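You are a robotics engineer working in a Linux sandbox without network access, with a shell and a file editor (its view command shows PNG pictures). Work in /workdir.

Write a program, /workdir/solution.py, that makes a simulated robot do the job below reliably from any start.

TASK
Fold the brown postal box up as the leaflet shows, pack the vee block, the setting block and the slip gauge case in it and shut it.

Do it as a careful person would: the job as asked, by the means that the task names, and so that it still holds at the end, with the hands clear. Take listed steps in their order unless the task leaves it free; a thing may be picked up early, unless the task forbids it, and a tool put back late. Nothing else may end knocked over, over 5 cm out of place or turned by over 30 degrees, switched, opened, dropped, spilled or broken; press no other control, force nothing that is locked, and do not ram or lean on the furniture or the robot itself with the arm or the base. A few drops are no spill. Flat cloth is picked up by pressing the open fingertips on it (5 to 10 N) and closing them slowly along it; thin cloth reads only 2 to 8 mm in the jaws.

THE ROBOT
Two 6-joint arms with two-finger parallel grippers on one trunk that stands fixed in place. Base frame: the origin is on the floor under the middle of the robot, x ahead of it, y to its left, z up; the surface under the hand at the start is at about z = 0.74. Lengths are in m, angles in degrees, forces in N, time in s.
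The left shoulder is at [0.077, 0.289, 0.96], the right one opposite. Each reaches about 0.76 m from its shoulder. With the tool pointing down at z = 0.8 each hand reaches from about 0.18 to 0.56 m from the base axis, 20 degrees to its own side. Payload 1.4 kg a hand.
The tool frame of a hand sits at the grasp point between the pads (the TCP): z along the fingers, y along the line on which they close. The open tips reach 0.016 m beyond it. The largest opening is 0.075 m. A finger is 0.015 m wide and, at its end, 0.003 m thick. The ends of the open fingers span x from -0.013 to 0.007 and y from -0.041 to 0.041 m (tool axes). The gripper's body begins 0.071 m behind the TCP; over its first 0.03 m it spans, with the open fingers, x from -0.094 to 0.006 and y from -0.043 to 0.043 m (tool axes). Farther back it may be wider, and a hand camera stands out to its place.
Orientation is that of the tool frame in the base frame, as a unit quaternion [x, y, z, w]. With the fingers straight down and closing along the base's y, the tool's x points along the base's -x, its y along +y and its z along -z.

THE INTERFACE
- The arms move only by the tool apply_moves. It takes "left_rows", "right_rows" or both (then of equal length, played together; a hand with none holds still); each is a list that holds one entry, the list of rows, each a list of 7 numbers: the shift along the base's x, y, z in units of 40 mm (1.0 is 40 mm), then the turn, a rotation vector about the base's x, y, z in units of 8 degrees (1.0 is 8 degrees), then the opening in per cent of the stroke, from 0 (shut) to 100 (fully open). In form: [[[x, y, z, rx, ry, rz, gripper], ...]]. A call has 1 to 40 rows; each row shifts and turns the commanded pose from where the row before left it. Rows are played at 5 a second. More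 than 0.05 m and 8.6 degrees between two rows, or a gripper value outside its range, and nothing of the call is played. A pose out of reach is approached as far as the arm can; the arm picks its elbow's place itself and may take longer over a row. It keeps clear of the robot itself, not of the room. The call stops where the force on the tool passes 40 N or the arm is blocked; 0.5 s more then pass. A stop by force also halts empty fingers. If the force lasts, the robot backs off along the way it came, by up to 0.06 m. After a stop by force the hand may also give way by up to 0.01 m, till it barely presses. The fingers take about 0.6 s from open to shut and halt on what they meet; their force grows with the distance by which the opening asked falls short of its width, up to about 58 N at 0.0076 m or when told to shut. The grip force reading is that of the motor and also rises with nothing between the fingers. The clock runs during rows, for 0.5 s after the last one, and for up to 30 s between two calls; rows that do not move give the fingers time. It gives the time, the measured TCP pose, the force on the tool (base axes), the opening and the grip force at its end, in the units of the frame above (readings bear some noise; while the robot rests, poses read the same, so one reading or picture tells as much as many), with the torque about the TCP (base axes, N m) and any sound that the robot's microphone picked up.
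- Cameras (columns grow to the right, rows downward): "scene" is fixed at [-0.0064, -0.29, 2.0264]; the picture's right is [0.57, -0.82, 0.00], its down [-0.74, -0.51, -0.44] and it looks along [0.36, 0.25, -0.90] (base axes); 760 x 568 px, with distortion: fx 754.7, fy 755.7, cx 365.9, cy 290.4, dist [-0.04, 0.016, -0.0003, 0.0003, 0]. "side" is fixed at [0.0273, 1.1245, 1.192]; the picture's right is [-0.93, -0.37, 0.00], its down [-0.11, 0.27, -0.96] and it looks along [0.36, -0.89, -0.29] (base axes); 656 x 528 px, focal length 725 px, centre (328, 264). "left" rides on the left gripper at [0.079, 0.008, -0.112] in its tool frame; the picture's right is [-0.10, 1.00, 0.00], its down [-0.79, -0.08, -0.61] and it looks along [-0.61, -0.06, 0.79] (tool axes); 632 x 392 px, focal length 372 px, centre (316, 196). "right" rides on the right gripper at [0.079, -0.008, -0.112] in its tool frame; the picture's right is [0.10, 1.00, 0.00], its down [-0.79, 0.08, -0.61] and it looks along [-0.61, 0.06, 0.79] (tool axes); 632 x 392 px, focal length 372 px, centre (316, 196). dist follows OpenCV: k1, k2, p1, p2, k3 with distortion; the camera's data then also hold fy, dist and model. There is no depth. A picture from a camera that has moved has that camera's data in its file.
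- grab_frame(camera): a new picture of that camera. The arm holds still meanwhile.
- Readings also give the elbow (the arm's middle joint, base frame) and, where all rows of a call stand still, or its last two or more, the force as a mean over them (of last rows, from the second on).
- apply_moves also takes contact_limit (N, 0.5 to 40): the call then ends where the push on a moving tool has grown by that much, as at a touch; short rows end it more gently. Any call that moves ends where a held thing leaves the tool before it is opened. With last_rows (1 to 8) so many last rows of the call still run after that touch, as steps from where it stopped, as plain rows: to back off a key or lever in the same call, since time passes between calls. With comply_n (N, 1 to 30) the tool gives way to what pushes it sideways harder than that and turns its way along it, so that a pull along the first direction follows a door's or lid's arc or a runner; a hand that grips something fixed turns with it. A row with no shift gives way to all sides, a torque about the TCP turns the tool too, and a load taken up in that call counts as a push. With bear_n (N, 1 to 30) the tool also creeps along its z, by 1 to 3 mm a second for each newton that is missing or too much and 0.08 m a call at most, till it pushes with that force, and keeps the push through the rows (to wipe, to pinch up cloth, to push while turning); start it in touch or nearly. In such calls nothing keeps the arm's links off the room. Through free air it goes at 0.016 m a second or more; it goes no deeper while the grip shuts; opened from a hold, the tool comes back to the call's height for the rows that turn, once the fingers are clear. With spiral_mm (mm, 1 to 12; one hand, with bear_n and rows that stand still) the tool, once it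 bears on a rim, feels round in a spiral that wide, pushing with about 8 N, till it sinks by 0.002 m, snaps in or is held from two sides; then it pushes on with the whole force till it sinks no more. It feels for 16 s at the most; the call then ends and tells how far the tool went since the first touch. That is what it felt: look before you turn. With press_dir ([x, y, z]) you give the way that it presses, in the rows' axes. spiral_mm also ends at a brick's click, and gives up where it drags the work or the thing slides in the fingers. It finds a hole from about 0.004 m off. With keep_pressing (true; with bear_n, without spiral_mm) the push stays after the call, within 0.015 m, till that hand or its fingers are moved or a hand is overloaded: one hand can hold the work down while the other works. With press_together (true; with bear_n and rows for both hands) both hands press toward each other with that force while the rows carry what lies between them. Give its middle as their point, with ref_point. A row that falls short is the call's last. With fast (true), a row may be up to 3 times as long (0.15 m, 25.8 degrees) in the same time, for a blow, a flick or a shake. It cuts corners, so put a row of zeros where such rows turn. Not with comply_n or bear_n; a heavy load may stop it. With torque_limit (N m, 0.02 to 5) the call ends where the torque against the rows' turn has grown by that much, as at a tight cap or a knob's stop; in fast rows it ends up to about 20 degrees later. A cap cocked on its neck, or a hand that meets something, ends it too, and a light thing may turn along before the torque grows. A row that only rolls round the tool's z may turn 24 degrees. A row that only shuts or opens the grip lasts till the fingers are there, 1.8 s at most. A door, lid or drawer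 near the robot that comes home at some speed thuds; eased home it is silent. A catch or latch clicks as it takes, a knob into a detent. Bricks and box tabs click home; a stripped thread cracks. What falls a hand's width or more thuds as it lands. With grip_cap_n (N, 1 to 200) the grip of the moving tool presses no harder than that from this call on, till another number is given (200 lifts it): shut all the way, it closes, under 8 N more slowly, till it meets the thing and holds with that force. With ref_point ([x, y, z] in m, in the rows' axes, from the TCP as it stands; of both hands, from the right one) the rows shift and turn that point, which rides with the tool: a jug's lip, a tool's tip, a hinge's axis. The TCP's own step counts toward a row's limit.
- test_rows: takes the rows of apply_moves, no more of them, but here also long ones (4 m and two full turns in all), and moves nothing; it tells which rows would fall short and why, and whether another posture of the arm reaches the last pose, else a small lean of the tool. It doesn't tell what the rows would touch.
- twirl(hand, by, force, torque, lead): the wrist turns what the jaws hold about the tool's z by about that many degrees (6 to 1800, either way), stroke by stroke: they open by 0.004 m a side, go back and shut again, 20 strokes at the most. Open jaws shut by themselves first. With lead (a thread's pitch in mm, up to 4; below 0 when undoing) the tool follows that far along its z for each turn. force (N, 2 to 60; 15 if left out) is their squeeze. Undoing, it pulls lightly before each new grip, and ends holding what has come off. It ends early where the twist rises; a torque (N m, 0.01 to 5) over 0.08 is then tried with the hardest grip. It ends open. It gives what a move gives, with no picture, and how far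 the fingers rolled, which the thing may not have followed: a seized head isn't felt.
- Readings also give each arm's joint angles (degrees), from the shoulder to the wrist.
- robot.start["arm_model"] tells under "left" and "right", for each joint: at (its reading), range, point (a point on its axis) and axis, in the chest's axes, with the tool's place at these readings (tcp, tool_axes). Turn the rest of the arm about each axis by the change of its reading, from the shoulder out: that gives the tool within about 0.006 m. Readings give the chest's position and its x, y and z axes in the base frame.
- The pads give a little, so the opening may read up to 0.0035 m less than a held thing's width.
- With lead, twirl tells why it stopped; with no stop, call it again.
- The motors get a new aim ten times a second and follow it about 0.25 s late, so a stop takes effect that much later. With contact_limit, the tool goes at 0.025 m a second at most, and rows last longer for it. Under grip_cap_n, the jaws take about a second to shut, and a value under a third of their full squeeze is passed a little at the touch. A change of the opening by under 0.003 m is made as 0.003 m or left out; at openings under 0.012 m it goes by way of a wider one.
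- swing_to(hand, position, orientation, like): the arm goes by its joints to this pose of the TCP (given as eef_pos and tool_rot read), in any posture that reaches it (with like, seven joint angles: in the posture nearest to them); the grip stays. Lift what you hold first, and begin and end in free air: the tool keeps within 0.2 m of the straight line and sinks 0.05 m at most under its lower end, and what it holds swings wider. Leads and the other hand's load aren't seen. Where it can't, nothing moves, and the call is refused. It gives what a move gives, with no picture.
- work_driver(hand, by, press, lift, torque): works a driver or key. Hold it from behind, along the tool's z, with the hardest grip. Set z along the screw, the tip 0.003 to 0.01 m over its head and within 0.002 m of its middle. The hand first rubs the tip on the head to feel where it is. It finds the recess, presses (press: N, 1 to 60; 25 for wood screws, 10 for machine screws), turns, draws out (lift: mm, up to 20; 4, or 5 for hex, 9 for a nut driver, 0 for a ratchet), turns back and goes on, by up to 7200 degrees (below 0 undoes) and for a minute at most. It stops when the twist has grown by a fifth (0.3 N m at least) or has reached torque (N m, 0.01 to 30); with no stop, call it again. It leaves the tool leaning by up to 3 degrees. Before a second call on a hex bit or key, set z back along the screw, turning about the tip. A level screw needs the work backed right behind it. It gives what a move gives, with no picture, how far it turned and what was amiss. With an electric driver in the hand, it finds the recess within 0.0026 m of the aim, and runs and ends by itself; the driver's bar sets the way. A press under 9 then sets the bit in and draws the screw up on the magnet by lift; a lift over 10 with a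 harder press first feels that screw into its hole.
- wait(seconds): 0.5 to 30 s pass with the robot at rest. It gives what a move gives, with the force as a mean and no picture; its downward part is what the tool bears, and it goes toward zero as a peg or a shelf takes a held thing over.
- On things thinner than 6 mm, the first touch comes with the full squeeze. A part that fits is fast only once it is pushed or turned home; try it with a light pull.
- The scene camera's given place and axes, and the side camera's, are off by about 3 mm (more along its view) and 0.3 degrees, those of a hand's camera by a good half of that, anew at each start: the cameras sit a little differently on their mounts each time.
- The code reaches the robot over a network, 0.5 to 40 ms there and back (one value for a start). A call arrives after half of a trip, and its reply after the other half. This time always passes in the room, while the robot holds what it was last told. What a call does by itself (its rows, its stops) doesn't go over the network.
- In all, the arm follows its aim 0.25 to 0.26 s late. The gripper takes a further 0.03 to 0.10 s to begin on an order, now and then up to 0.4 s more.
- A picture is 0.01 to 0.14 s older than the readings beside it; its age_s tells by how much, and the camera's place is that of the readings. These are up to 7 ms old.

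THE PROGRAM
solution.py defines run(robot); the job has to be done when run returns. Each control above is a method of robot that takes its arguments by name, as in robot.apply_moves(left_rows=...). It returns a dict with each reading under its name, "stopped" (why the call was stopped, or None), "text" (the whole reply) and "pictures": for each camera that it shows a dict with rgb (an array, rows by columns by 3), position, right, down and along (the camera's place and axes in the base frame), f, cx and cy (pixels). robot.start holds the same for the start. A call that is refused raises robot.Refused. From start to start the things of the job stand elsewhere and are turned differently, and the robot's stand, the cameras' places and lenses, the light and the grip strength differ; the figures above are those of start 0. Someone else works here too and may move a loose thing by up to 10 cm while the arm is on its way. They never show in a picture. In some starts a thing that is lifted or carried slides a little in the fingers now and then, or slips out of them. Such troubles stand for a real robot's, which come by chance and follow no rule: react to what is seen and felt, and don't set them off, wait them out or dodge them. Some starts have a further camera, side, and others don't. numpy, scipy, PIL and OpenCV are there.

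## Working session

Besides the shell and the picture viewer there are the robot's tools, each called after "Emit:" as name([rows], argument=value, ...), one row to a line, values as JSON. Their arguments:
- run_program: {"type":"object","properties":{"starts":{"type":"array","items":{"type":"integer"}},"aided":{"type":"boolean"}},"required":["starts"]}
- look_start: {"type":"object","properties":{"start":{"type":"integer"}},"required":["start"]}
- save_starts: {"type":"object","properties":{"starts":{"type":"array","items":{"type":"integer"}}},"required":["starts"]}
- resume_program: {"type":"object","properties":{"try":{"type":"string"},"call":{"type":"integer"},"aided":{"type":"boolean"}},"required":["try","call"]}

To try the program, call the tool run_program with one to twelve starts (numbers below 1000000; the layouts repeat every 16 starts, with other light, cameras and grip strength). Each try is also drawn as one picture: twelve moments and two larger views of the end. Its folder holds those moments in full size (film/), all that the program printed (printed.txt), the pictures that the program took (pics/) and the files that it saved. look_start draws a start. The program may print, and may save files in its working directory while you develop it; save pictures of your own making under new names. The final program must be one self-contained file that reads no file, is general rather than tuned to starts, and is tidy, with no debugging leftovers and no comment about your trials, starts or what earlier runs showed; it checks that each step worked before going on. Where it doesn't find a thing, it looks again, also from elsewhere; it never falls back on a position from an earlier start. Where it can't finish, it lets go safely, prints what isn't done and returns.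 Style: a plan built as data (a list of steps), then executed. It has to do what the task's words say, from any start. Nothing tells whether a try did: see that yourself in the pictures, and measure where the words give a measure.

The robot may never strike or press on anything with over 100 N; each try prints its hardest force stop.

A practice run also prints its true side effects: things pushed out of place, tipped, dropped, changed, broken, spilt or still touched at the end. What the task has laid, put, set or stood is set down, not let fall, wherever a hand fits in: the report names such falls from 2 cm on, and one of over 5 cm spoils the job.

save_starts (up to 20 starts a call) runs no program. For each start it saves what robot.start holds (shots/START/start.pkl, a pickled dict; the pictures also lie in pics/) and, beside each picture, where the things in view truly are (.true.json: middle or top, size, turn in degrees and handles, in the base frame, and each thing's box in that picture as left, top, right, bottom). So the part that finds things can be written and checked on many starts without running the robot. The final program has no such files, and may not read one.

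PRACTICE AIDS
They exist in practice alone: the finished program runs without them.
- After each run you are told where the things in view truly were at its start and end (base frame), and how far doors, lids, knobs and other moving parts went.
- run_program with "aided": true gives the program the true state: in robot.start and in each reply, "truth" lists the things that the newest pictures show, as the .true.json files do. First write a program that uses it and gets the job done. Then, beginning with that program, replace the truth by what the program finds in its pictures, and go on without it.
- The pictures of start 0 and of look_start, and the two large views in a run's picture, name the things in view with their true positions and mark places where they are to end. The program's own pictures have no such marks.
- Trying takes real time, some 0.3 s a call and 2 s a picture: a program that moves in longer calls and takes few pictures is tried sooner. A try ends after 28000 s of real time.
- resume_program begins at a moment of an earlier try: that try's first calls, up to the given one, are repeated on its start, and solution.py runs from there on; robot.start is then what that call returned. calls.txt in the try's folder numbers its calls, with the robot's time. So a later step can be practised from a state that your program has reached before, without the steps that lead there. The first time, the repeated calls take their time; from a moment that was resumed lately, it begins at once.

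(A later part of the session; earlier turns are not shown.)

```bash
cd /workdir && cat dev/motion.py
```

```text
from finding import *

LAG = rad([0.35, 1.1, 0.8, 0.7, 0.75, 0.65])
STIFFNESS = np.array([80.0, 80, 80, 10, 10, 10])
ROOMY = 16


class Key(NamedTuple):
    """A pose on a hand's way: the point between the fingertips, the tool's axes, and how to get there."""
    tip: np.ndarray
    R: np.ndarray
    opening: float
    push: np.ndarray = np.zeros(3)
    twist: np.ndarray = np.zeros(3)
    pace: float = 1.0
    pause: int = 0
    note: str = ''
    squeeze: float = 30.0

    def within(self, frame):
        R, t = frame
        return self._replace(tip=R @ self.tip + t, R=R @ self.R, push=R @ self.push, twist=R @ self.twist)

    def but(self, opening=None, back=0.0, shift=(0, 0, 0), **changes):
        """A plain key near this one; lengths in mm."""
        return Key(self.tip + (np.array(shift) - back * self.R[:, 2]) / 1000, self.R,
                   self.opening if opening is None else opening / 1000, **{'squeeze': self.squeeze, **changes})


# Where each hand waits, with its camera on the middle of the table.
LOOKOUTS = {'left': Key(np.array([0.31, 0.39, 0.96]), Rz(-72) @ Ry(-15) @ DOWN, STROKE),
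            'right': Key(np.array([0.29, -0.30, 0.96]), Rz(66) @ Ry(-24) @ DOWN, STROKE)}


def columns(keys, *fields):
    return [np.array([getattr(key, field) for key in keys]) for field in fields]


class Arm:
    def __init__(self, name, start):
        self.name = name
        self.chain = Chain(start['arm_model'][name], np.array(start['chest position']))
        self.read(start)
        self.forget()

    def read(self, reply):
        coarse = rad(np.array(reply[self.name + '_joint angles'])[self.chain.used])
        J = self.chain.jacobian(coarse)[:3]
        miss = np.array(reply[self.name + '_eef_pos']) - self.chain.forward(coarse)[0]
        self.q = coarse + J.T @ np.linalg.solve(J @ J.T + 0.01 * np.eye(3), miss)
        self.opening = reply[self.name + '_gripper_width']

    def forget(self):
        """Take the measured pose for the commanded one."""
        self.goal, self.command, self.grip = self.q, self.chain.forward(self.q)[:2], self.opening
        self.lag, self.key, self.unsure = np.zeros(6), None, True

    def astray(self):
        """Whether, in free air, the robot's command may differ from the one reckoned here."""
        (p, R), (wanted_p, wanted_R) = self.chain.forward(self.q)[:2], self.chain.forward(self.goal)[:2]
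        return self.unsure or math.dist(p, wanted_p) > 0.01 or np.linalg.norm(unspin(R @ wanted_R.T)) > rad(3)

    def friction(self, q):
        p, R, points, axes = self.chain.forward(q)
        masses = np.vstack([points[2:], p + R @ [-0.04, 0, -0.09]]) - points[1]
        load = [12.5, 7.25, 2.25, 4, 6] @ np.cross(masses, UP) @ axes[1]
        return LAG * [1, 0.55 + abs(load) / 14, 1, 1, 1, 1]

    def row(self, q, opening, longest):
        """The row that brings the joints to q in spite of their friction."""
        self.lag = np.clip(self.lag + (q - self.goal) / rad(0.2), -1, 1) if (q != self.goal).any() else self.lag
        p, R = self.chain.forward(np.clip(q + self.lag * self.friction(q), *(self.chain.limits + [0.02, -0.02]).T))[:2]
        shift, turn = p - self.command[0], deg(unspin(R @ self.command[1].T))
        shift *= min(1, longest * 0.049 / (np.linalg.norm(shift) + 1e-12))
        turn *= min(1, longest * 8.5 / (np.linalg.norm(turn) + 1e-12))
        self.goal, self.grip = q, opening
        self.command = (self.command[0] + shift, spin(rad(turn)) @ self.command[1])
        return [*(shift / 0.04).tolist(), *(turn / 8).tolist(), float(np.clip(opening / STROKE * 100, 0, 100))]


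class Body:
    """Moves the arms to true poses, allowing for the errors of their readings and the softness of their joints."""

    def __init__(self, robot):
        self.robot = robot
        self.arms = {hand: Arm(hand, robot.start) for hand in HANDS}
        self.world = World({hand: arm.chain for hand, arm in self.arms.items()})
        self.casts, self.blocks, self.bounds = {}, {}, None
        self.reply, self.laden, self.heard, self.offset = robot.start, None, '', np.zeros(3)
        self.mover, self.failures = HANDS[0], 0

    def take(self, reply):
        self.reply = reply
        self.heard += ' '.join(re.findall(r'heard:.*', reply['text']))
        for arm in self.arms.values():
            arm.read(reply)

    def view(self, camera, reply=None):
        reply, arm = reply or self.robot.grab_frame(camera=camera), self.arms.get(camera)
        view = View(camera, reply['pictures'][camera], arm and arm.q, self.casts.get(camera))
        self.casts[camera] = view.cast
        self.world.aim(view)
        view.hide(block_corners(np.eye(3), 0, CHEST))
        for hand in HANDS:
            for solid in arm_solids(self.balls(hand), 0.002 if hand == camera else 0.012):
                view.hide(solid)
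        return view

    def feet(self):
        return [self.arms[hand].chain.foot[:2] for hand in HANDS]

    def key_at(self, hand, q):
        p, R = self.world.arm(hand, q)[:2]
        return Key(p + TIP * R[:, 2], R, self.arms[hand].grip)

    def measured(self, hand):
        return self.key_at(hand, self.arms[hand].q)

    def wanted(self, hand):
        return self.arms[hand].key or self.key_at(hand, self.arms[hand].goal)

    def readings(self, hand, tip, R):
        """The joint readings at true poses, and how far each lies beyond the arm's length."""
        turn, shift = self.world.foot(hand)
        true, over = self.arms[hand].chain.inverse((tip - TIP * R[..., 2] - shift) @ turn, turn.T @ R)
        q = true
        for _ in range(3):
            q = true - self.world.joint_error(hand, q)
        return q, over

    def solve(self, hand, tip, R, push=None, twist=None):
        """Joint angles to ask for, and by how many degrees or mm they keep within the arm's range."""
        chain = self.arms[hand].chain
        asked, over = self.readings(hand, tip, R)
        if push is not None:
            points, axes = self.world.arm(hand, asked)[2:]
            moments = np.cross(tip[..., None, :] - points, push[..., None, :]) + twist[..., None, :]
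            asked = asked + (moments * axes).sum(-1) / STIFFNESS
        margin = deg(np.minimum(asked - chain.limits[:, 0], chain.limits[:, 1] - asked)) - [0, 0, 18, 0, 0, 0]
        return asked, np.minimum(margin.min(-1) - 2, -over * np.where(over > 0, 200, 1000))

    def joints(self, hand, keys):
        return self.solve(hand, *columns(keys, 'tip', 'R', 'push', 'twist'))

    def balls(self, hand, q=None, opening=None):
        arm = self.arms[hand]
        q, opening = (arm.q, arm.opening) if q is None else (q, opening)
        return arm_balls(arm.chain, self.world.arm(hand, q), opening)

    def told_balls(self, hand, q, opening):
        """The arm as the robot's own guard against collisions sees it."""
        chain = self.arms[hand].chain
        return arm_balls(chain, chain.forward(q), opening)

    def claim(self, hand):
        """The room that an arm takes now."""
        return np.stack([self.balls(hand), self.told_balls(hand, self.arms[hand].goal, self.arms[hand].grip)])

    def gaps(self, hand, asked, opening, partner=None, centres=None, box=None, touch=None):
        """Room to spare, in mm, for each row of joint angles. The fingers may meet the panels in `touch`."""
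        told = self.told_balls(hand, asked, opening)
        centres = self.balls(hand, asked, opening) if centres is None else centres
        column = self.arms[hand].chain.foot + [[0, 0, 0.8], [0, 0, 1.0]]
        (Rb, tb), placed = box or (self.world.box(), fold(self.world.angles()))
        far = BALL_DEPTH > (0 if touch is None else 0.05)
        apart, radii = centres[:, far], RADII[far]
        gaps = {'table': apart[..., 2] - radii - TABLE_Z + 0.002,
                'box': panel_gaps(placed, (apart - tb) @ Rb) - radii + 0.004,
                'chest': np.minimum(block_gaps(CHEST, told) - 0.021, block_gaps(CHEST, centres) - 0.005) - RADII,
                'shoulder': (block_gaps(column, told) - RADII)[:, :HAND_COUNT] - 0.075,
                'upper arm': np.linalg.norm(told[:, HAND_COUNT - 1, None] - told[:, -2:], axis=-1) - 0.085}
        if touch is not None:
            near = ~far & (BALL_DEPTH > 0.005)
            others = [name for name in NAMES if name not in touch]
            gaps['fingers'] = 3 * (panel_gaps(placed, (centres[:, near] - tb) @ Rb, others) - RADII[near])
            low = centres[..., 2] < TABLE_Z + 0.008
            gaps['edge'] = np.where(low, inside(self.world.table, centres[..., :2]) - 0.004, 1)
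        if self.bounds is not None:
            gaps['walls'] = inside(self.bounds, centres[:, COARSE, :2]) - RADII[COARSE] + ROOMY / 1000
        for name, (R, t, bounds) in self.blocks.items():
            gap = block_gaps(bounds, (centres - t) @ R) - RADII
            gaps[name] = gap - 0.012 if name == 'leaflet' else 2 * gap
        if partner is not None:
            gaps['other arm'] = arm_gaps(centres, told, partner)[:, None]
        return {name: 1000 * gap.min(-1) for name, gap in gaps.items()}

    def play(self, hand, way, **options):
        """Play rows of (joint angles, opening)."""
        arm, idle, self.mover = self.arms[hand], self.arms[other(hand)], hand
        while way:
            rows = [arm.row(*step, 3 if 'fast' in options else 1) for step in way[:40]]
            self.take(self.robot.apply_moves(**{hand + '_rows': [rows]}, **options))
            stopped, held = self.reply['stopped'] or '', idle.key
            if stopped:
                arm.forget()
                idle.forget()
                if self.laden or 'left the tool' not in stopped:
                    raise Trouble(stopped)
                if held:
                    self.follow(idle.name, [held])
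            elif 'out of reach' in self.reply['text']:
                arm.forget()
                raise Trouble(f'the {hand} hand fell short')
            row = re.search(r'row (\d+)', stopped)
            way = way[max(1, int(row[1])) if row else 40:]

    def follow(self, hand, keys):
        """Go through keys on straight lines."""
        rows = [self.wanted(hand)]
        for b in keys:
            a = rows[-1]
            turn = unspin(b.R @ a.R.T)
            count = math.ceil(max(math.dist(a.tip, b.tip) / 0.012, deg(np.linalg.norm(turn)) / 5.5,
                                  math.dist(a.push, b.push) / 3, 0.01) / b.pace)
            rows += [Key(a.tip + s * (b.tip - a.tip), spin(s * turn) @ a.R, *(x + s * (y - x) for x, y in zip(a[2:5], b[2:5])))
                     for s in np.arange(1, count) / count] + [b] * (1 + b.pause)
        q, margin = self.joints(hand, rows[1:])
        if margin.min() < -2:
            raise Trouble(f'out of reach of the {hand} hand')
        self.play(hand, [(angles, key.opening) for angles, key in zip(q, rows[1:])], grip_cap_n=keys[-1].squeeze)
        self.arms[hand].key = keys[-1]

    def settle(self, hand):
        """Nudge the joints that friction holds off their goals."""
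        arm = self.arms[hand]
        for _ in range(2):
            if np.linalg.norm(self.measured(hand).tip - self.key_at(hand, arm.goal).tip) < 0.0015:
                break
            miss = arm.goal - arm.q
            grow = np.where(miss * arm.lag > 0, np.minimum(np.abs(miss) / arm.friction(arm.q), 1), 0)
            arm.lag = np.where(np.abs(miss) > rad(0.12), np.sign(miss) * (1 + grow), 0)
            self.play(hand, [(arm.goal, arm.grip)] * 2)

    def trim(self, hand):
        """Make up for the sag under a load."""
        goal, shift = self.wanted(hand), np.zeros(3)
        for _ in range(3):
            miss = goal.tip - self.offset - self.measured(hand).tip
            if np.linalg.norm(miss) < 0.003:
                break
            shift += 0.8 * miss
            self.follow(hand, [goal._replace(tip=goal.tip + shift, pause=1)])
        self.offset = self.offset + shift

    def feel(self, hand):
        """Take over where the edge that a finger pushes on has turned out to be."""
        way = unit(self.wanted(hand).push * [1, 1, 0])
        self.offset = way * np.clip((self.measured(hand).tip - self.wanted(hand).tip) @ way, -0.008, 0.008)

    def borne(self, hand):
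        if self.measured(hand).tip[2] < self.wanted(hand).tip[2] - 0.011:
            raise Trouble('the fingers missed the wall')

    def pinched(self, hand):
        if not 0.0007 < self.arms[hand].opening < 0.012:
            raise Trouble('the fingers did not close on the card')

    def doubled(self, hand):
        if self.arms[hand].opening > 0.027 or self.measured(hand).tip[2] > self.wanted(hand).tip[2] + 0.018:
            raise Trouble('the inner wall did not come down')

    def gripped(self, hand):
        if not 0.034 < self.arms[hand].opening < 0.049:
            raise Trouble('the item is not in the fingers')
        self.laden = self.laden or self.wanted(hand)

    def set_down(self, hand):
        self.gripped(hand)
        self.laden = None

    def perform(self, hand, keys):
        """Go through keys given in the box's frame, and at each note do what it names."""
        part, self.offset = [], np.zeros(3)
        for key, after in zip(keys, [*keys[1:], None]):
            R, t = self.world.box()
            part.append(key.within((R, t + self.offset)))
            if key.note or after is None or after.squeeze != key.squeeze:
                self.follow(hand, part)
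                part = []
            if key.note:
                getattr(self, key.note)(hand)

    def route(self, hand, key):
        """Joint angles at the corners of a free way to the key."""
        arm, partner = self.arms[hand], self.claim(other(hand))
        here, box = self.key_at(hand, arm.goal), (self.world.box(), fold(self.world.angles()))
        opening = max(arm.grip, key.opening)

        def room(q, opening=opening):
            return np.min(list(self.gaps(hand, q, opening, partner, box=box).values()), axis=0)

        side = 1 if hand == 'left' else -1
        vias = [k.but(back=back, shift=shift) for k in (here, key)
                for back, shift in ((40, (0, 0, 20)), (0, (0, 0, 70)), (0, (-30, 0, 150)), (0, (0, 90 * side, 60)))]
        q, margin = self.joints(hand, [key, *vias, LOOKOUTS[hand]])
        if margin[0] < -1:
            raise Trouble(f'out of reach of the {hand} hand')
        nodes = np.vstack([arm.goal, q[margin >= -1]])
        chance = np.random.default_rng(0)
        pairs = chance.integers(len(nodes), size=(40, 2))
        nodes = np.vstack([nodes, np.clip(nodes[pairs].mean(1) + chance.normal(0, 0.3, (40, 6)),
                                          *(arm.chain.limits + [0.1, -0.1]).T)])
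        ends = room(nodes)
        keep = (ends > ROOMY) | (np.arange(len(nodes)) < 2)
        nodes, ends = nodes[keep], np.minimum(ends[keep] - 2, ROOMY)
        lengths = cdist(nodes, nodes, 'seuclidean', V=[0.3, 0.3, 0.3, 1, 1, 2]) + 0.3
        while True:
            total, before = dijkstra(lengths, indices=1, return_predecessors=True)
            if np.isinf(total[0]):
                raise Trouble(f'no free way for the {hand} hand')
            chain = [0]
            while chain[-1] != 1:
                chain.append(before[chain[-1]])
            for a, b in zip(chain, chain[1:]):
                s = np.linspace(0, 1, 5 + int(lengths[a, b] * 9))
                need = np.minimum(np.minimum(ends[a] + 25 * s, ends[b] + 25 * (1 - s)), ROOMY)
                if (room(nodes[a] + s[:, None] * (nodes[b] - nodes[a])) < need).any():
                    lengths[a, b] = lengths[b, a] = 0
                    break
            else:
                return nodes[chain]

    def travel(self, hand, key):
        """Go to a key through free air."""
        arm, corners, rows = self.arms[hand], self.route(hand, key), []
        self.world.slacken(hand, key is LOOKOUTS[hand])
        for a, b in zip(corners, corners[1:]):
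            p, R = arm.chain.forward(np.linspace(a, b, 11))[:2]
            turns = deg(np.linalg.norm(unspin(R[1:] @ R[:-1].transpose(0, 2, 1)), axis=1))
            count = math.ceil(10 * max(np.linalg.norm(np.diff(p, axis=0), axis=1).max() / 0.05, turns.max() / 13)) + 1
            rows += [a + s * (b - a) for s in np.minimum((np.arange(count) + 0.5) / (count - 1 + 1e-9), 1)]
        self.play(hand, [(q, key.opening) for q in rows + rows[-1:]], fast=True)
        if arm.astray():
            with suppress(self.robot.Refused):
                self.take(self.robot.swing_to(hand=hand, position=arm.command[0].tolist(), like=self.reply[hand + '_joint angles'],
                                              orientation=Rotation.from_matrix(arm.command[1]).as_quat().tolist()))
                arm.unsure = False
        arm.key = key

    def park(self, hand):
        if self.arms[hand].key is not LOOKOUTS[hand]:
            self.travel(hand, LOOKOUTS[hand])

    def rate(self, hand, options, box, touch, partner=None):
        """The room, in mm or degrees, that a hand has in each way of doing a thing, and the room that it takes."""
        (Rb, tb), count = box[0], len(options)
        tip, R, opening, push, twist = (np.array([[key[i] for key in keys] for _, keys in options]) for i in range(5))
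        tip, R = tip @ Rb.T + tb, Rb @ R
        asked, margin = self.solve(hand, tip, R, push @ Rb.T, twist @ Rb.T)
        room = np.where(np.abs(np.diff(asked[..., 5], axis=1)).max(1, initial=0) < 2.6, margin.min(1), -90)
        claims, self.why = [None] * count, ['joints'] * count
        for i, q in zip(np.flatnonzero(room > 0), self.readings(hand, tip[room > 0], R[room > 0])[0]):
            centres = self.balls(hand, q, opening[i])
            gaps = {'joints': room[i], **self.gaps(hand, asked[i], opening[i], partner, centres, box, touch)}
            self.why[i] = min(gaps, key=lambda name: gaps[name].min())
            room[i] = gaps[self.why[i]].min()
            claims[i] = np.concatenate([centres, self.told_balls(hand, asked[i], opening[i])])
        return room, claims

    def choose(self, options, holds=None, hands=HANDS, frame=None, angles=None, touch=NAMES):
        """The best of several (cost, keys in the box's frame) ways to do one thing, and to hold the box meanwhile."""
        box = (frame or self.world.box(), fold({**self.world.angles(), **(angles or {})}))
        best, chance = Choice(-np.inf, -np.inf, None, None, []), np.random.default_rng(self.failures)
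        for hand in hands:
            idle = other(hand)
            costs = [cost for cost, _ in options] + min(self.failures, 2) * chance.uniform(0, 4, len(options))
            q = self.joints(idle, [LOOKOUTS[idle]])[0][0]
            waiting = None if holds else np.stack([self.balls(idle, q, STROKE), self.told_balls(idle, q, STROKE)])
            room, claims = self.rate(hand, options, box, touch, waiting)
            worth, why = merit(room, costs), self.why
            order = np.argsort(-worth)
            if not holds or worth.max() <= 0:
                best = max(best, Choice(worth.max(), room[order[0]], hand, order[0], [], why[order[0]]))
                continue
            own, taken = self.rate(idle, holds, box, ())
            free = np.flatnonzero(own > 0)
            held = np.array([[half[-1] for half in np.split(taken[k], 2)] for k in free])
            for i in order[:40 * bool(len(free))]:
                if worth[i] <= max(best.merit, 0):
                    break
                left = np.minimum(np.minimum(own[free], room[i]), 1000 * arm_gaps(held[:, 0], held[:, 1], claims[i]))
                both = merit(left, [costs[i] + holds[k][0] for k in free])
                k = both.argmax()
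                if both[k] > best.merit:
                    best = Choice(both[k], left[k], hand, i, holds[free[k]][1], f'{why[i]} {room[i]:.0f}')
        return best


class Choice(NamedTuple):
    merit: float
    room: float
    hand: str
    index: int
    hold: list
    why: str = ''


def arm_gaps(centres, told, partner):
    """The room between rows of one arm's postures and all that the other claims, truly and to the robot's guard."""
    gaps = []
    for mine, theirs, spare in zip((centres, told), np.split(partner, 2), (0.008, 0.018)):
        between = cdist(mine[:, COARSE].reshape(-1, 3), theirs[:, COARSE].reshape(-1, 3))
        between = (between - np.tile(RADII[COARSE], len(theirs))).min(1).reshape(len(mine), -1)
        gaps.append((between - RADII[COARSE]).min(1) - spare)
    return np.minimum(*gaps)


def merit(room, cost):
    """Above zero where there is room at all."""
    return np.where(room > 0, 100 + np.minimum(room, ROOMY) - cost, room)
```

```bash
cd /workdir && grep -n "twist\|\.why\|why" dev/{core,model,vision,shape,finding,moves,job,xp,mock,feas,fuzz}.py; grep -n "Key(" dev/{moves,job,xp,finding}.py; cat dev/xp.py
```

```text
dev/xp.py:72:        log('  %s %s%s room %.0f merit %.0f (%s) #%s'%(getattr(ways,'func',ways).__qualname__.replace('.<locals>','').replace('Packer.',''),choice.hand,'' if not item else ' '+item,choice.room,choice.merit,choice.why,choice.index),ints([*s.pose()[:2]*1000,deg(s.pose()[2])]))
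dev/moves.py:14:    return Key((np.array(tip, float) - R[:, 1] * finger * opening / 2) / 1000, R, opening / 1000, **how)
dev/moves.py:409:        return 0.1 * (abs(pitch - 10) + abs(extra)), [Key(tip, R, STROKE)]
"""development harness: logging subclass of Packer; AIDED uses the truth for the box"""
from job import *
import job, pickle, time
np.set_printoptions(precision=1,suppress=True,linewidth=200)
TN={'left side':'side-','right side':'side+','left back ear':'back ear-','right back ear':'back ear+','left front ear':'front ear-','right front ear':'front ear+','back wall':'back','front wall':'front','lid':'lid','lid flap':'flap','wall top':'top','inner wall':'inner','left lid wing':'wing-','right lid wing':'wing+'}
SH={'side-':'s-','side+':'s+','front ear-':'fe-','front ear+':'fe+','back ear-':'be-','back ear+':'be+','front':'fr','top':'tp','inner':'in','back':'bk','lid':'lid','flap':'fl','wing-':'w-','wing+':'w+'}
FINE=[]; FILM=[]
def tangles(T): return {TN[t['name'][17:]]:t['now'] for t in T if t['name'][17:] in TN}
def tthing(T,n='brown postal box'):
    b=[t for t in T if t['name']==n]
    return np.array([*b[0]['centre'][:2],rad(b[0]['yaw']+90*(n=='vee block'))]) if b else None
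def ints(a): return '('+','.join('%.0f'%x for x in a).replace('-0,','0,')+')'
def overlay(W,v):
    W.aim(v); pts,px,n,sw,free=W.edges(v); im=(255*(v.rgb[...,::-1]/255.)**.7).astype(np.uint8)
    for (x,y),f in zip(px,free): cv2.circle(im,(int(round(x)),int(round(y))),1,(255,0,0) if f else (0,0,255),-1)
    return im
def push(arm):
    p,R,points,axes=arm.chain.forward(arm.q)
    return np.linalg.lstsq(np.cross(axes,p+TIP*R[:,2]-points)/STIFFNESS[:,None],arm.goal-arm.q,rcond=None)[0]
def _restore(c,d):
    c.__dict__.update(d)
    if 'ahead' not in d: c.old=True; c.ahead=c.inverse(c.foot+[.32,0,.8],DOWN)[0]
Chain.__setstate__=_restore
def world(chains,x,P,table):
    """a World from saved x, P, also of the old model"""
    W=World(chains); W.table=table; T=np.eye(len(x))
    for h in HANDS:
        if getattr(chains[h],'old',0): f=W.at[h+' foot'].start; T[f:f+3,W.at[h+' joints']]=chains[h].jacobian(chains[h].ahead)[:3]
    W.x,W.P=T@x,T@P@T.T; return W
def log(*a):
    with open('log.txt','a') as f: print(*a,file=f)
job.print=lambda *a:log(*[re.sub(r' \(the readings are.*|the force on the tool passed its ','',str(x)) for x in a])
class X(Packer):
    n=0; mock=False; aided=False; detail=(); step=''; index=0
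    def __init__(s,robot):
        super().__init__(robot); s.T={}; s.shown={}; s.t0=time.time(); s.batch=[]; s.peak=0
    def note(s,reply):
        for t in reply.get('truth') or []: s.T[t['name']]=t
    @property
    def truth(s): return list(s.T.values())
    def take(s,reply):
        super().take(reply); s.note(reply); s.peak=max([s.peak]+[np.linalg.norm(reply[h+'_ft_force']) for h in HANDS])
        for l in reply.get('text','').split('\n'):
            if l.strip() and not s.mock and not ('passed its limit' in l) and not l.startswith(('left joints','right joints','stops so','head pan','left_','right_','t:','chest','truth')): log('  TEXT',l[:200])
    def view(s,c,reply=None):
        reply=reply or s.robot.grab_frame(camera=c); s.note(reply); v=super().view(c,reply); s.n+=1; v.n=s.n
        if not s.mock:
            p=dict(reply['pictures'][c]); p['rgb']=cv2.imencode('.png',p['rgb'])[1]
            pickle.dump(dict(name=c,pic=p,q=v.q,cast=v.cast,clear=np.packbits(v.clear>0),truth=s.truth,x=s.world.x.copy(),P=s.world.P.copy(),step=s.step,t=s.reply['t']),open(f'v{s.n:03d}.pk','wb'))
        return v
    def true_state(s):
        x=s.state(**tangles(s.truth)); b=tthing(s.truth)
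        if b is not None: b[2]=x[2]+wrap(b[2]-x[2]); x[:3]=b
        return x
    def diff(s,a,b,least=1.5):
        Rb=Rz(deg(b[2])); d=a-b
        return 'box%s'%ints([*(Rb.T@[*d[:2],0])[:2]*1000,deg(d[2])]),[k for k in SH if abs(deg(d[3+CREASES.index(k)]))>least]
    def st(s,tag,*hs):
        Rb,tb=s.world.box(); A=tangles(s.truth); ch=[k for k in SH if k in A and abs(A[k]-s.shown.get(k,0))>1.5]; s.shown.update({k:A[k] for k in ch})
        log(tag,*[f"{h[0]} d{ints(Rb.T@(s.measured(h).tip-s.wanted(h).tip)*1000)} F{ints(Rb.T@push(s.arms[h]))} g{s.arms[h].opening*1000:.0f}/{s.reply[h+'_finger_force']:.0f} a{ints(deg(Rb.T@unspin(s.measured(h).R@s.wanted(h).R.T)))}"+(" R"+ints(Rb.T@s.reply[h+"_ft_force"]) if np.linalg.norm(s.reply[h+"_ft_force"])>18 else "") for h in hs],s.diff(s.true_state(),s.state())[0],' '.join(f'{SH[k]}={A[k]:.0f}' for k in ch if k not in FINE),*[f'{A[k]:.1f}' for k in FINE],*([ints(10*on_panel('inner',A,38.6)[0][1:])] if 'inner' in FINE else []))
    def play(s,hand,way,**o):
        f0=np.array(s.reply[hand+'_ft_force']); Rb,tb=s.world.box(); loc=lambda k:ints(Rb.T@(k.tip-tb)*1000); a=loc(s.measured(hand))
        try: super().play(hand,way,**o)
        except Trouble as e:
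            m=re.search(r'row (\d+)',str(e)); r=min(int(m[1]),len(way))-1 if m else 0
            log('    STOP',hand[0],'rows',len(way),'fast'*('fast' in o),a,'->',loc(s.measured(hand)),'cmd',loc(s.key_at(hand,way[r][0])),'F0',ints(Rb.T@f0),'F',ints(Rb.T@s.reply[hand+'_ft_force']),'q',ints(deg(s.arms[hand].q)),'g%.0f'%(1000*s.arms[hand].opening)); raise
    def follow(s,hand,keys):
        if not any(d in s.step for d in s.detail): return super().follow(hand,keys)
        for k in keys: super().follow(hand,[k]); FILM and s.view(other(hand)); s.st('   '+ints(relative((k.R,k.tip),s.world.box())[1]*1000),hand)
    def work(s,ways,choice,item=None,outcome=None):
        k=ways()[choice.index][1][1] if choice.index is not None else None
        log('  %s %s%s room %.0f merit %.0f (%s) #%s'%(getattr(ways,'func',ways).__qualname__.replace('.<locals>','').replace('Packer.',''),choice.hand,'' if not item else ' '+item,choice.room,choice.merit,choice.why,choice.index),ints([*s.pose()[:2]*1000,deg(s.pose()[2])]))
        super().work(ways,choice,item,outcome)
        if item and not s.mock and 'by_' in str(ways): s.view('scene'); log('    ',ints(ways.args[:2]) if 'push' in str(ways) else '',ints(s.places[item][:3]*[1000,1000,57.3]),'->',ints(tthing(s.truth,item)*[1000,1000,57.3]) if s.T else '')
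        if s.mock and item and 'push' in str(ways):
            t=s.T[item]; t['centre']=list(np.array(t['centre'])+Rz(deg(s.places[item][2])+ways.args[0]+np.random.normal(0,10))[:,0]*ways.args[1]/1000*np.random.uniform(.6,1.1)); t['yaw']+=np.random.normal(0,20); log('    ',ints(ways.args[:2]),ints(np.array(t['centre'])*1000))
        elif s.mock and item and 'touch' in str(ways):
            t=s.T[item]; c=np.array(t['centre']); c[:2]+=(ways.args[0]-c[:2])*np.random.uniform(.5,1); t['centre']=list(c); t['yaw']+=np.random.normal(0,15); log('    ',ints(c*1000))
        elif s.mock and item:
            K=ways()[choice.index][1]; F=s.world.box(); a,b=K[1].within(F),K[-1].within(F); t=s.T[item]; dy=deg(unspin(b.R@a.R.T)[2])
            t['centre']=list(b.tip+Rz(dy)@(np.array(t['centre'])-a.tip)); t['yaw']=deg(bearing(b.R[:,1]))+90*(item!='vee block'); log('    ',ints(a.tip[:2]*1000),'->',ints(b.tip[:2]*1000))
    def sight(s,hand,item=None):
        a=relative((np.eye(3),s.measured(hand).tip),s.world.box())[1]; was=s.places.get(item)
        if not s.mock: super().sight(hand,item)
        d=(relative((np.eye(3),s.measured(hand).tip),s.world.box())[1]-a)*1000 if not item else (s.places[item]-was)[:3]*[1000,1000,57]
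        if abs(d).max()>2.5: log('    sight v%d corr'%s.n,ints(d))
    def inspect(s,before,after):
        n=s.n; x,P=s.world.x.copy(),s.world.P.copy()
        if s.mock: s.world.reset(slice(0,17),after,[.001,.001]+[.01]*15); return
        try: super().inspect(before,after)
        finally: pickle.dump(dict(views=list(range(n+1,s.n+1)),before=before,after=after,x=x,P=P,table=s.world.table,leaflet=s.leaflet,chains=s.world.chains,true=s.true_state(),est=s.state(),step=s.step,places=s.places),open(f'i{n+1:03d}.pk','wb'))
        t=s.true_state(); e=s.state(); bx,ch=s.diff(np.r_[e[:3],t[3:]],np.r_[after[:3],getattr(s,'was',before)[3:]],3); s.was=t; eb,ec=s.diff(e,t,5); g=lambda x,k:deg(x[3+CREASES.index(k)])
        ec=[k for k in ec if before[3+CREASES.index(k)]!=after[3+CREASES.index(k)] or (abs(g(e,k)-g(t,k))>14 and k not in ('top','inner'))]
        log('    => i%d'%(n+1),bx,*[f'{SH[k]}={g(t,k):.0f}' for k in ch],'peak %.0f'%s.peak,*(['| err',*[f'{SH[k]}{g(e,k)-g(t,k):+.0f}' for k in ec]] if ec else [])); s.peak=0
    def spot_items(s,view):
        if not s.mock:
            r=super().spot_items(view)
            for n in r:
                if s.places[n][3] and n in s.step: R,t=relative(frame_at(*s.places[n]),s.world.box()); log('    lies at',ints([*t[:2]*1000,deg(unspin(R)[2])]),'v%d'%s.n)
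            return r
        s.places.update({n:np.r_[tthing(s.truth,n),CARD*(math.dist(tthing(s.truth,n)[:2],s.pose()[:2])<.07)] for n in ITEMS}); return set(ITEMS)
    def save(s):
        pickle.dump({k:v for k,v in s.__dict__.items() if k not in ('robot','reply','view')},open('state_%02d.pk'%s.index,'wb'))
_attempt=job.attempt
def attempt(b,step):
    W=[s.what for s in PLAN]; i=W.index(step.what) if step.what in W else b.index; b.step,b.index=step.what,i
    log('%d %s  t=%.1f call=%d real=%.0f'%(i,step.what,b.reply['t'],b.robot.count,time.time()-b.t0))
    if not b.attempts[step.what] and step.what in W: b.calls=b.robot.count; b.save()
    _attempt(b,step)
job.attempt=attempt
class Counted:
    def __init__(s,r): s.r=r; s.count=0; s.start=r.start; s.Refused=r.Refused
    def __getattr__(s,k):
        def f(**a): s.count+=1; return getattr(s.r,k)(**a)
        return f
def go(robot,aided=False,resume=None,last=99,detail=(),plan=None,tries=None):
    plan=[s._replace(tries=tries or s.tries) for s in plan or PLAN]
    if isinstance(resume,list): resume=min(resume,key=lambda r:abs(float(re.search(r'(?m)^%d .* t=(\S+)'%r[1],open('/workdir/runs/%s/log.txt'%r[0]).read())[1])-robot.start['t']))
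    if resume:
        S=pickle.load(open('/workdir/shots/15/start.pkl','rb'))
        for k in ('arm_model','chest position'): robot.start.setdefault(k,S[k])
        waited='left_joint angles' not in robot.start
        if waited: robot.start.update(robot.wait(seconds=.5))
    b=X(Counted(robot))
    if resume:
        b.__dict__.update(pickle.load(open('/workdir/runs/%s/state_%02d.pk'%resume,'rb'))); b.__dict__.pop('packed',0); b.world=world(b.world.chains,b.world.x,b.world.P,getattr(b.world,'table',getattr(b,'table',0))); b.t0=time.time(); [setattr(c,'old',0) for c in b.world.chains.values()]; [setattr(a,'unsure',True) for a in b.arms.values()]; b.robot.count=b.calls+waited; b.index=[s.what for s in PLAN].index(b.step); b.step=''
    b.aided,b.detail,b.mock=aided,detail,type(robot).__name__=='Mock'
    left=execute(b,plan[b.index:last+1])
    log('LEFT',[s.what for s in left[:1]],'t=%.0f real=%.0f'%(b.reply['t'],time.time()-b.t0)); print('left:',[s.what for s in left[:1]])
    return b
```

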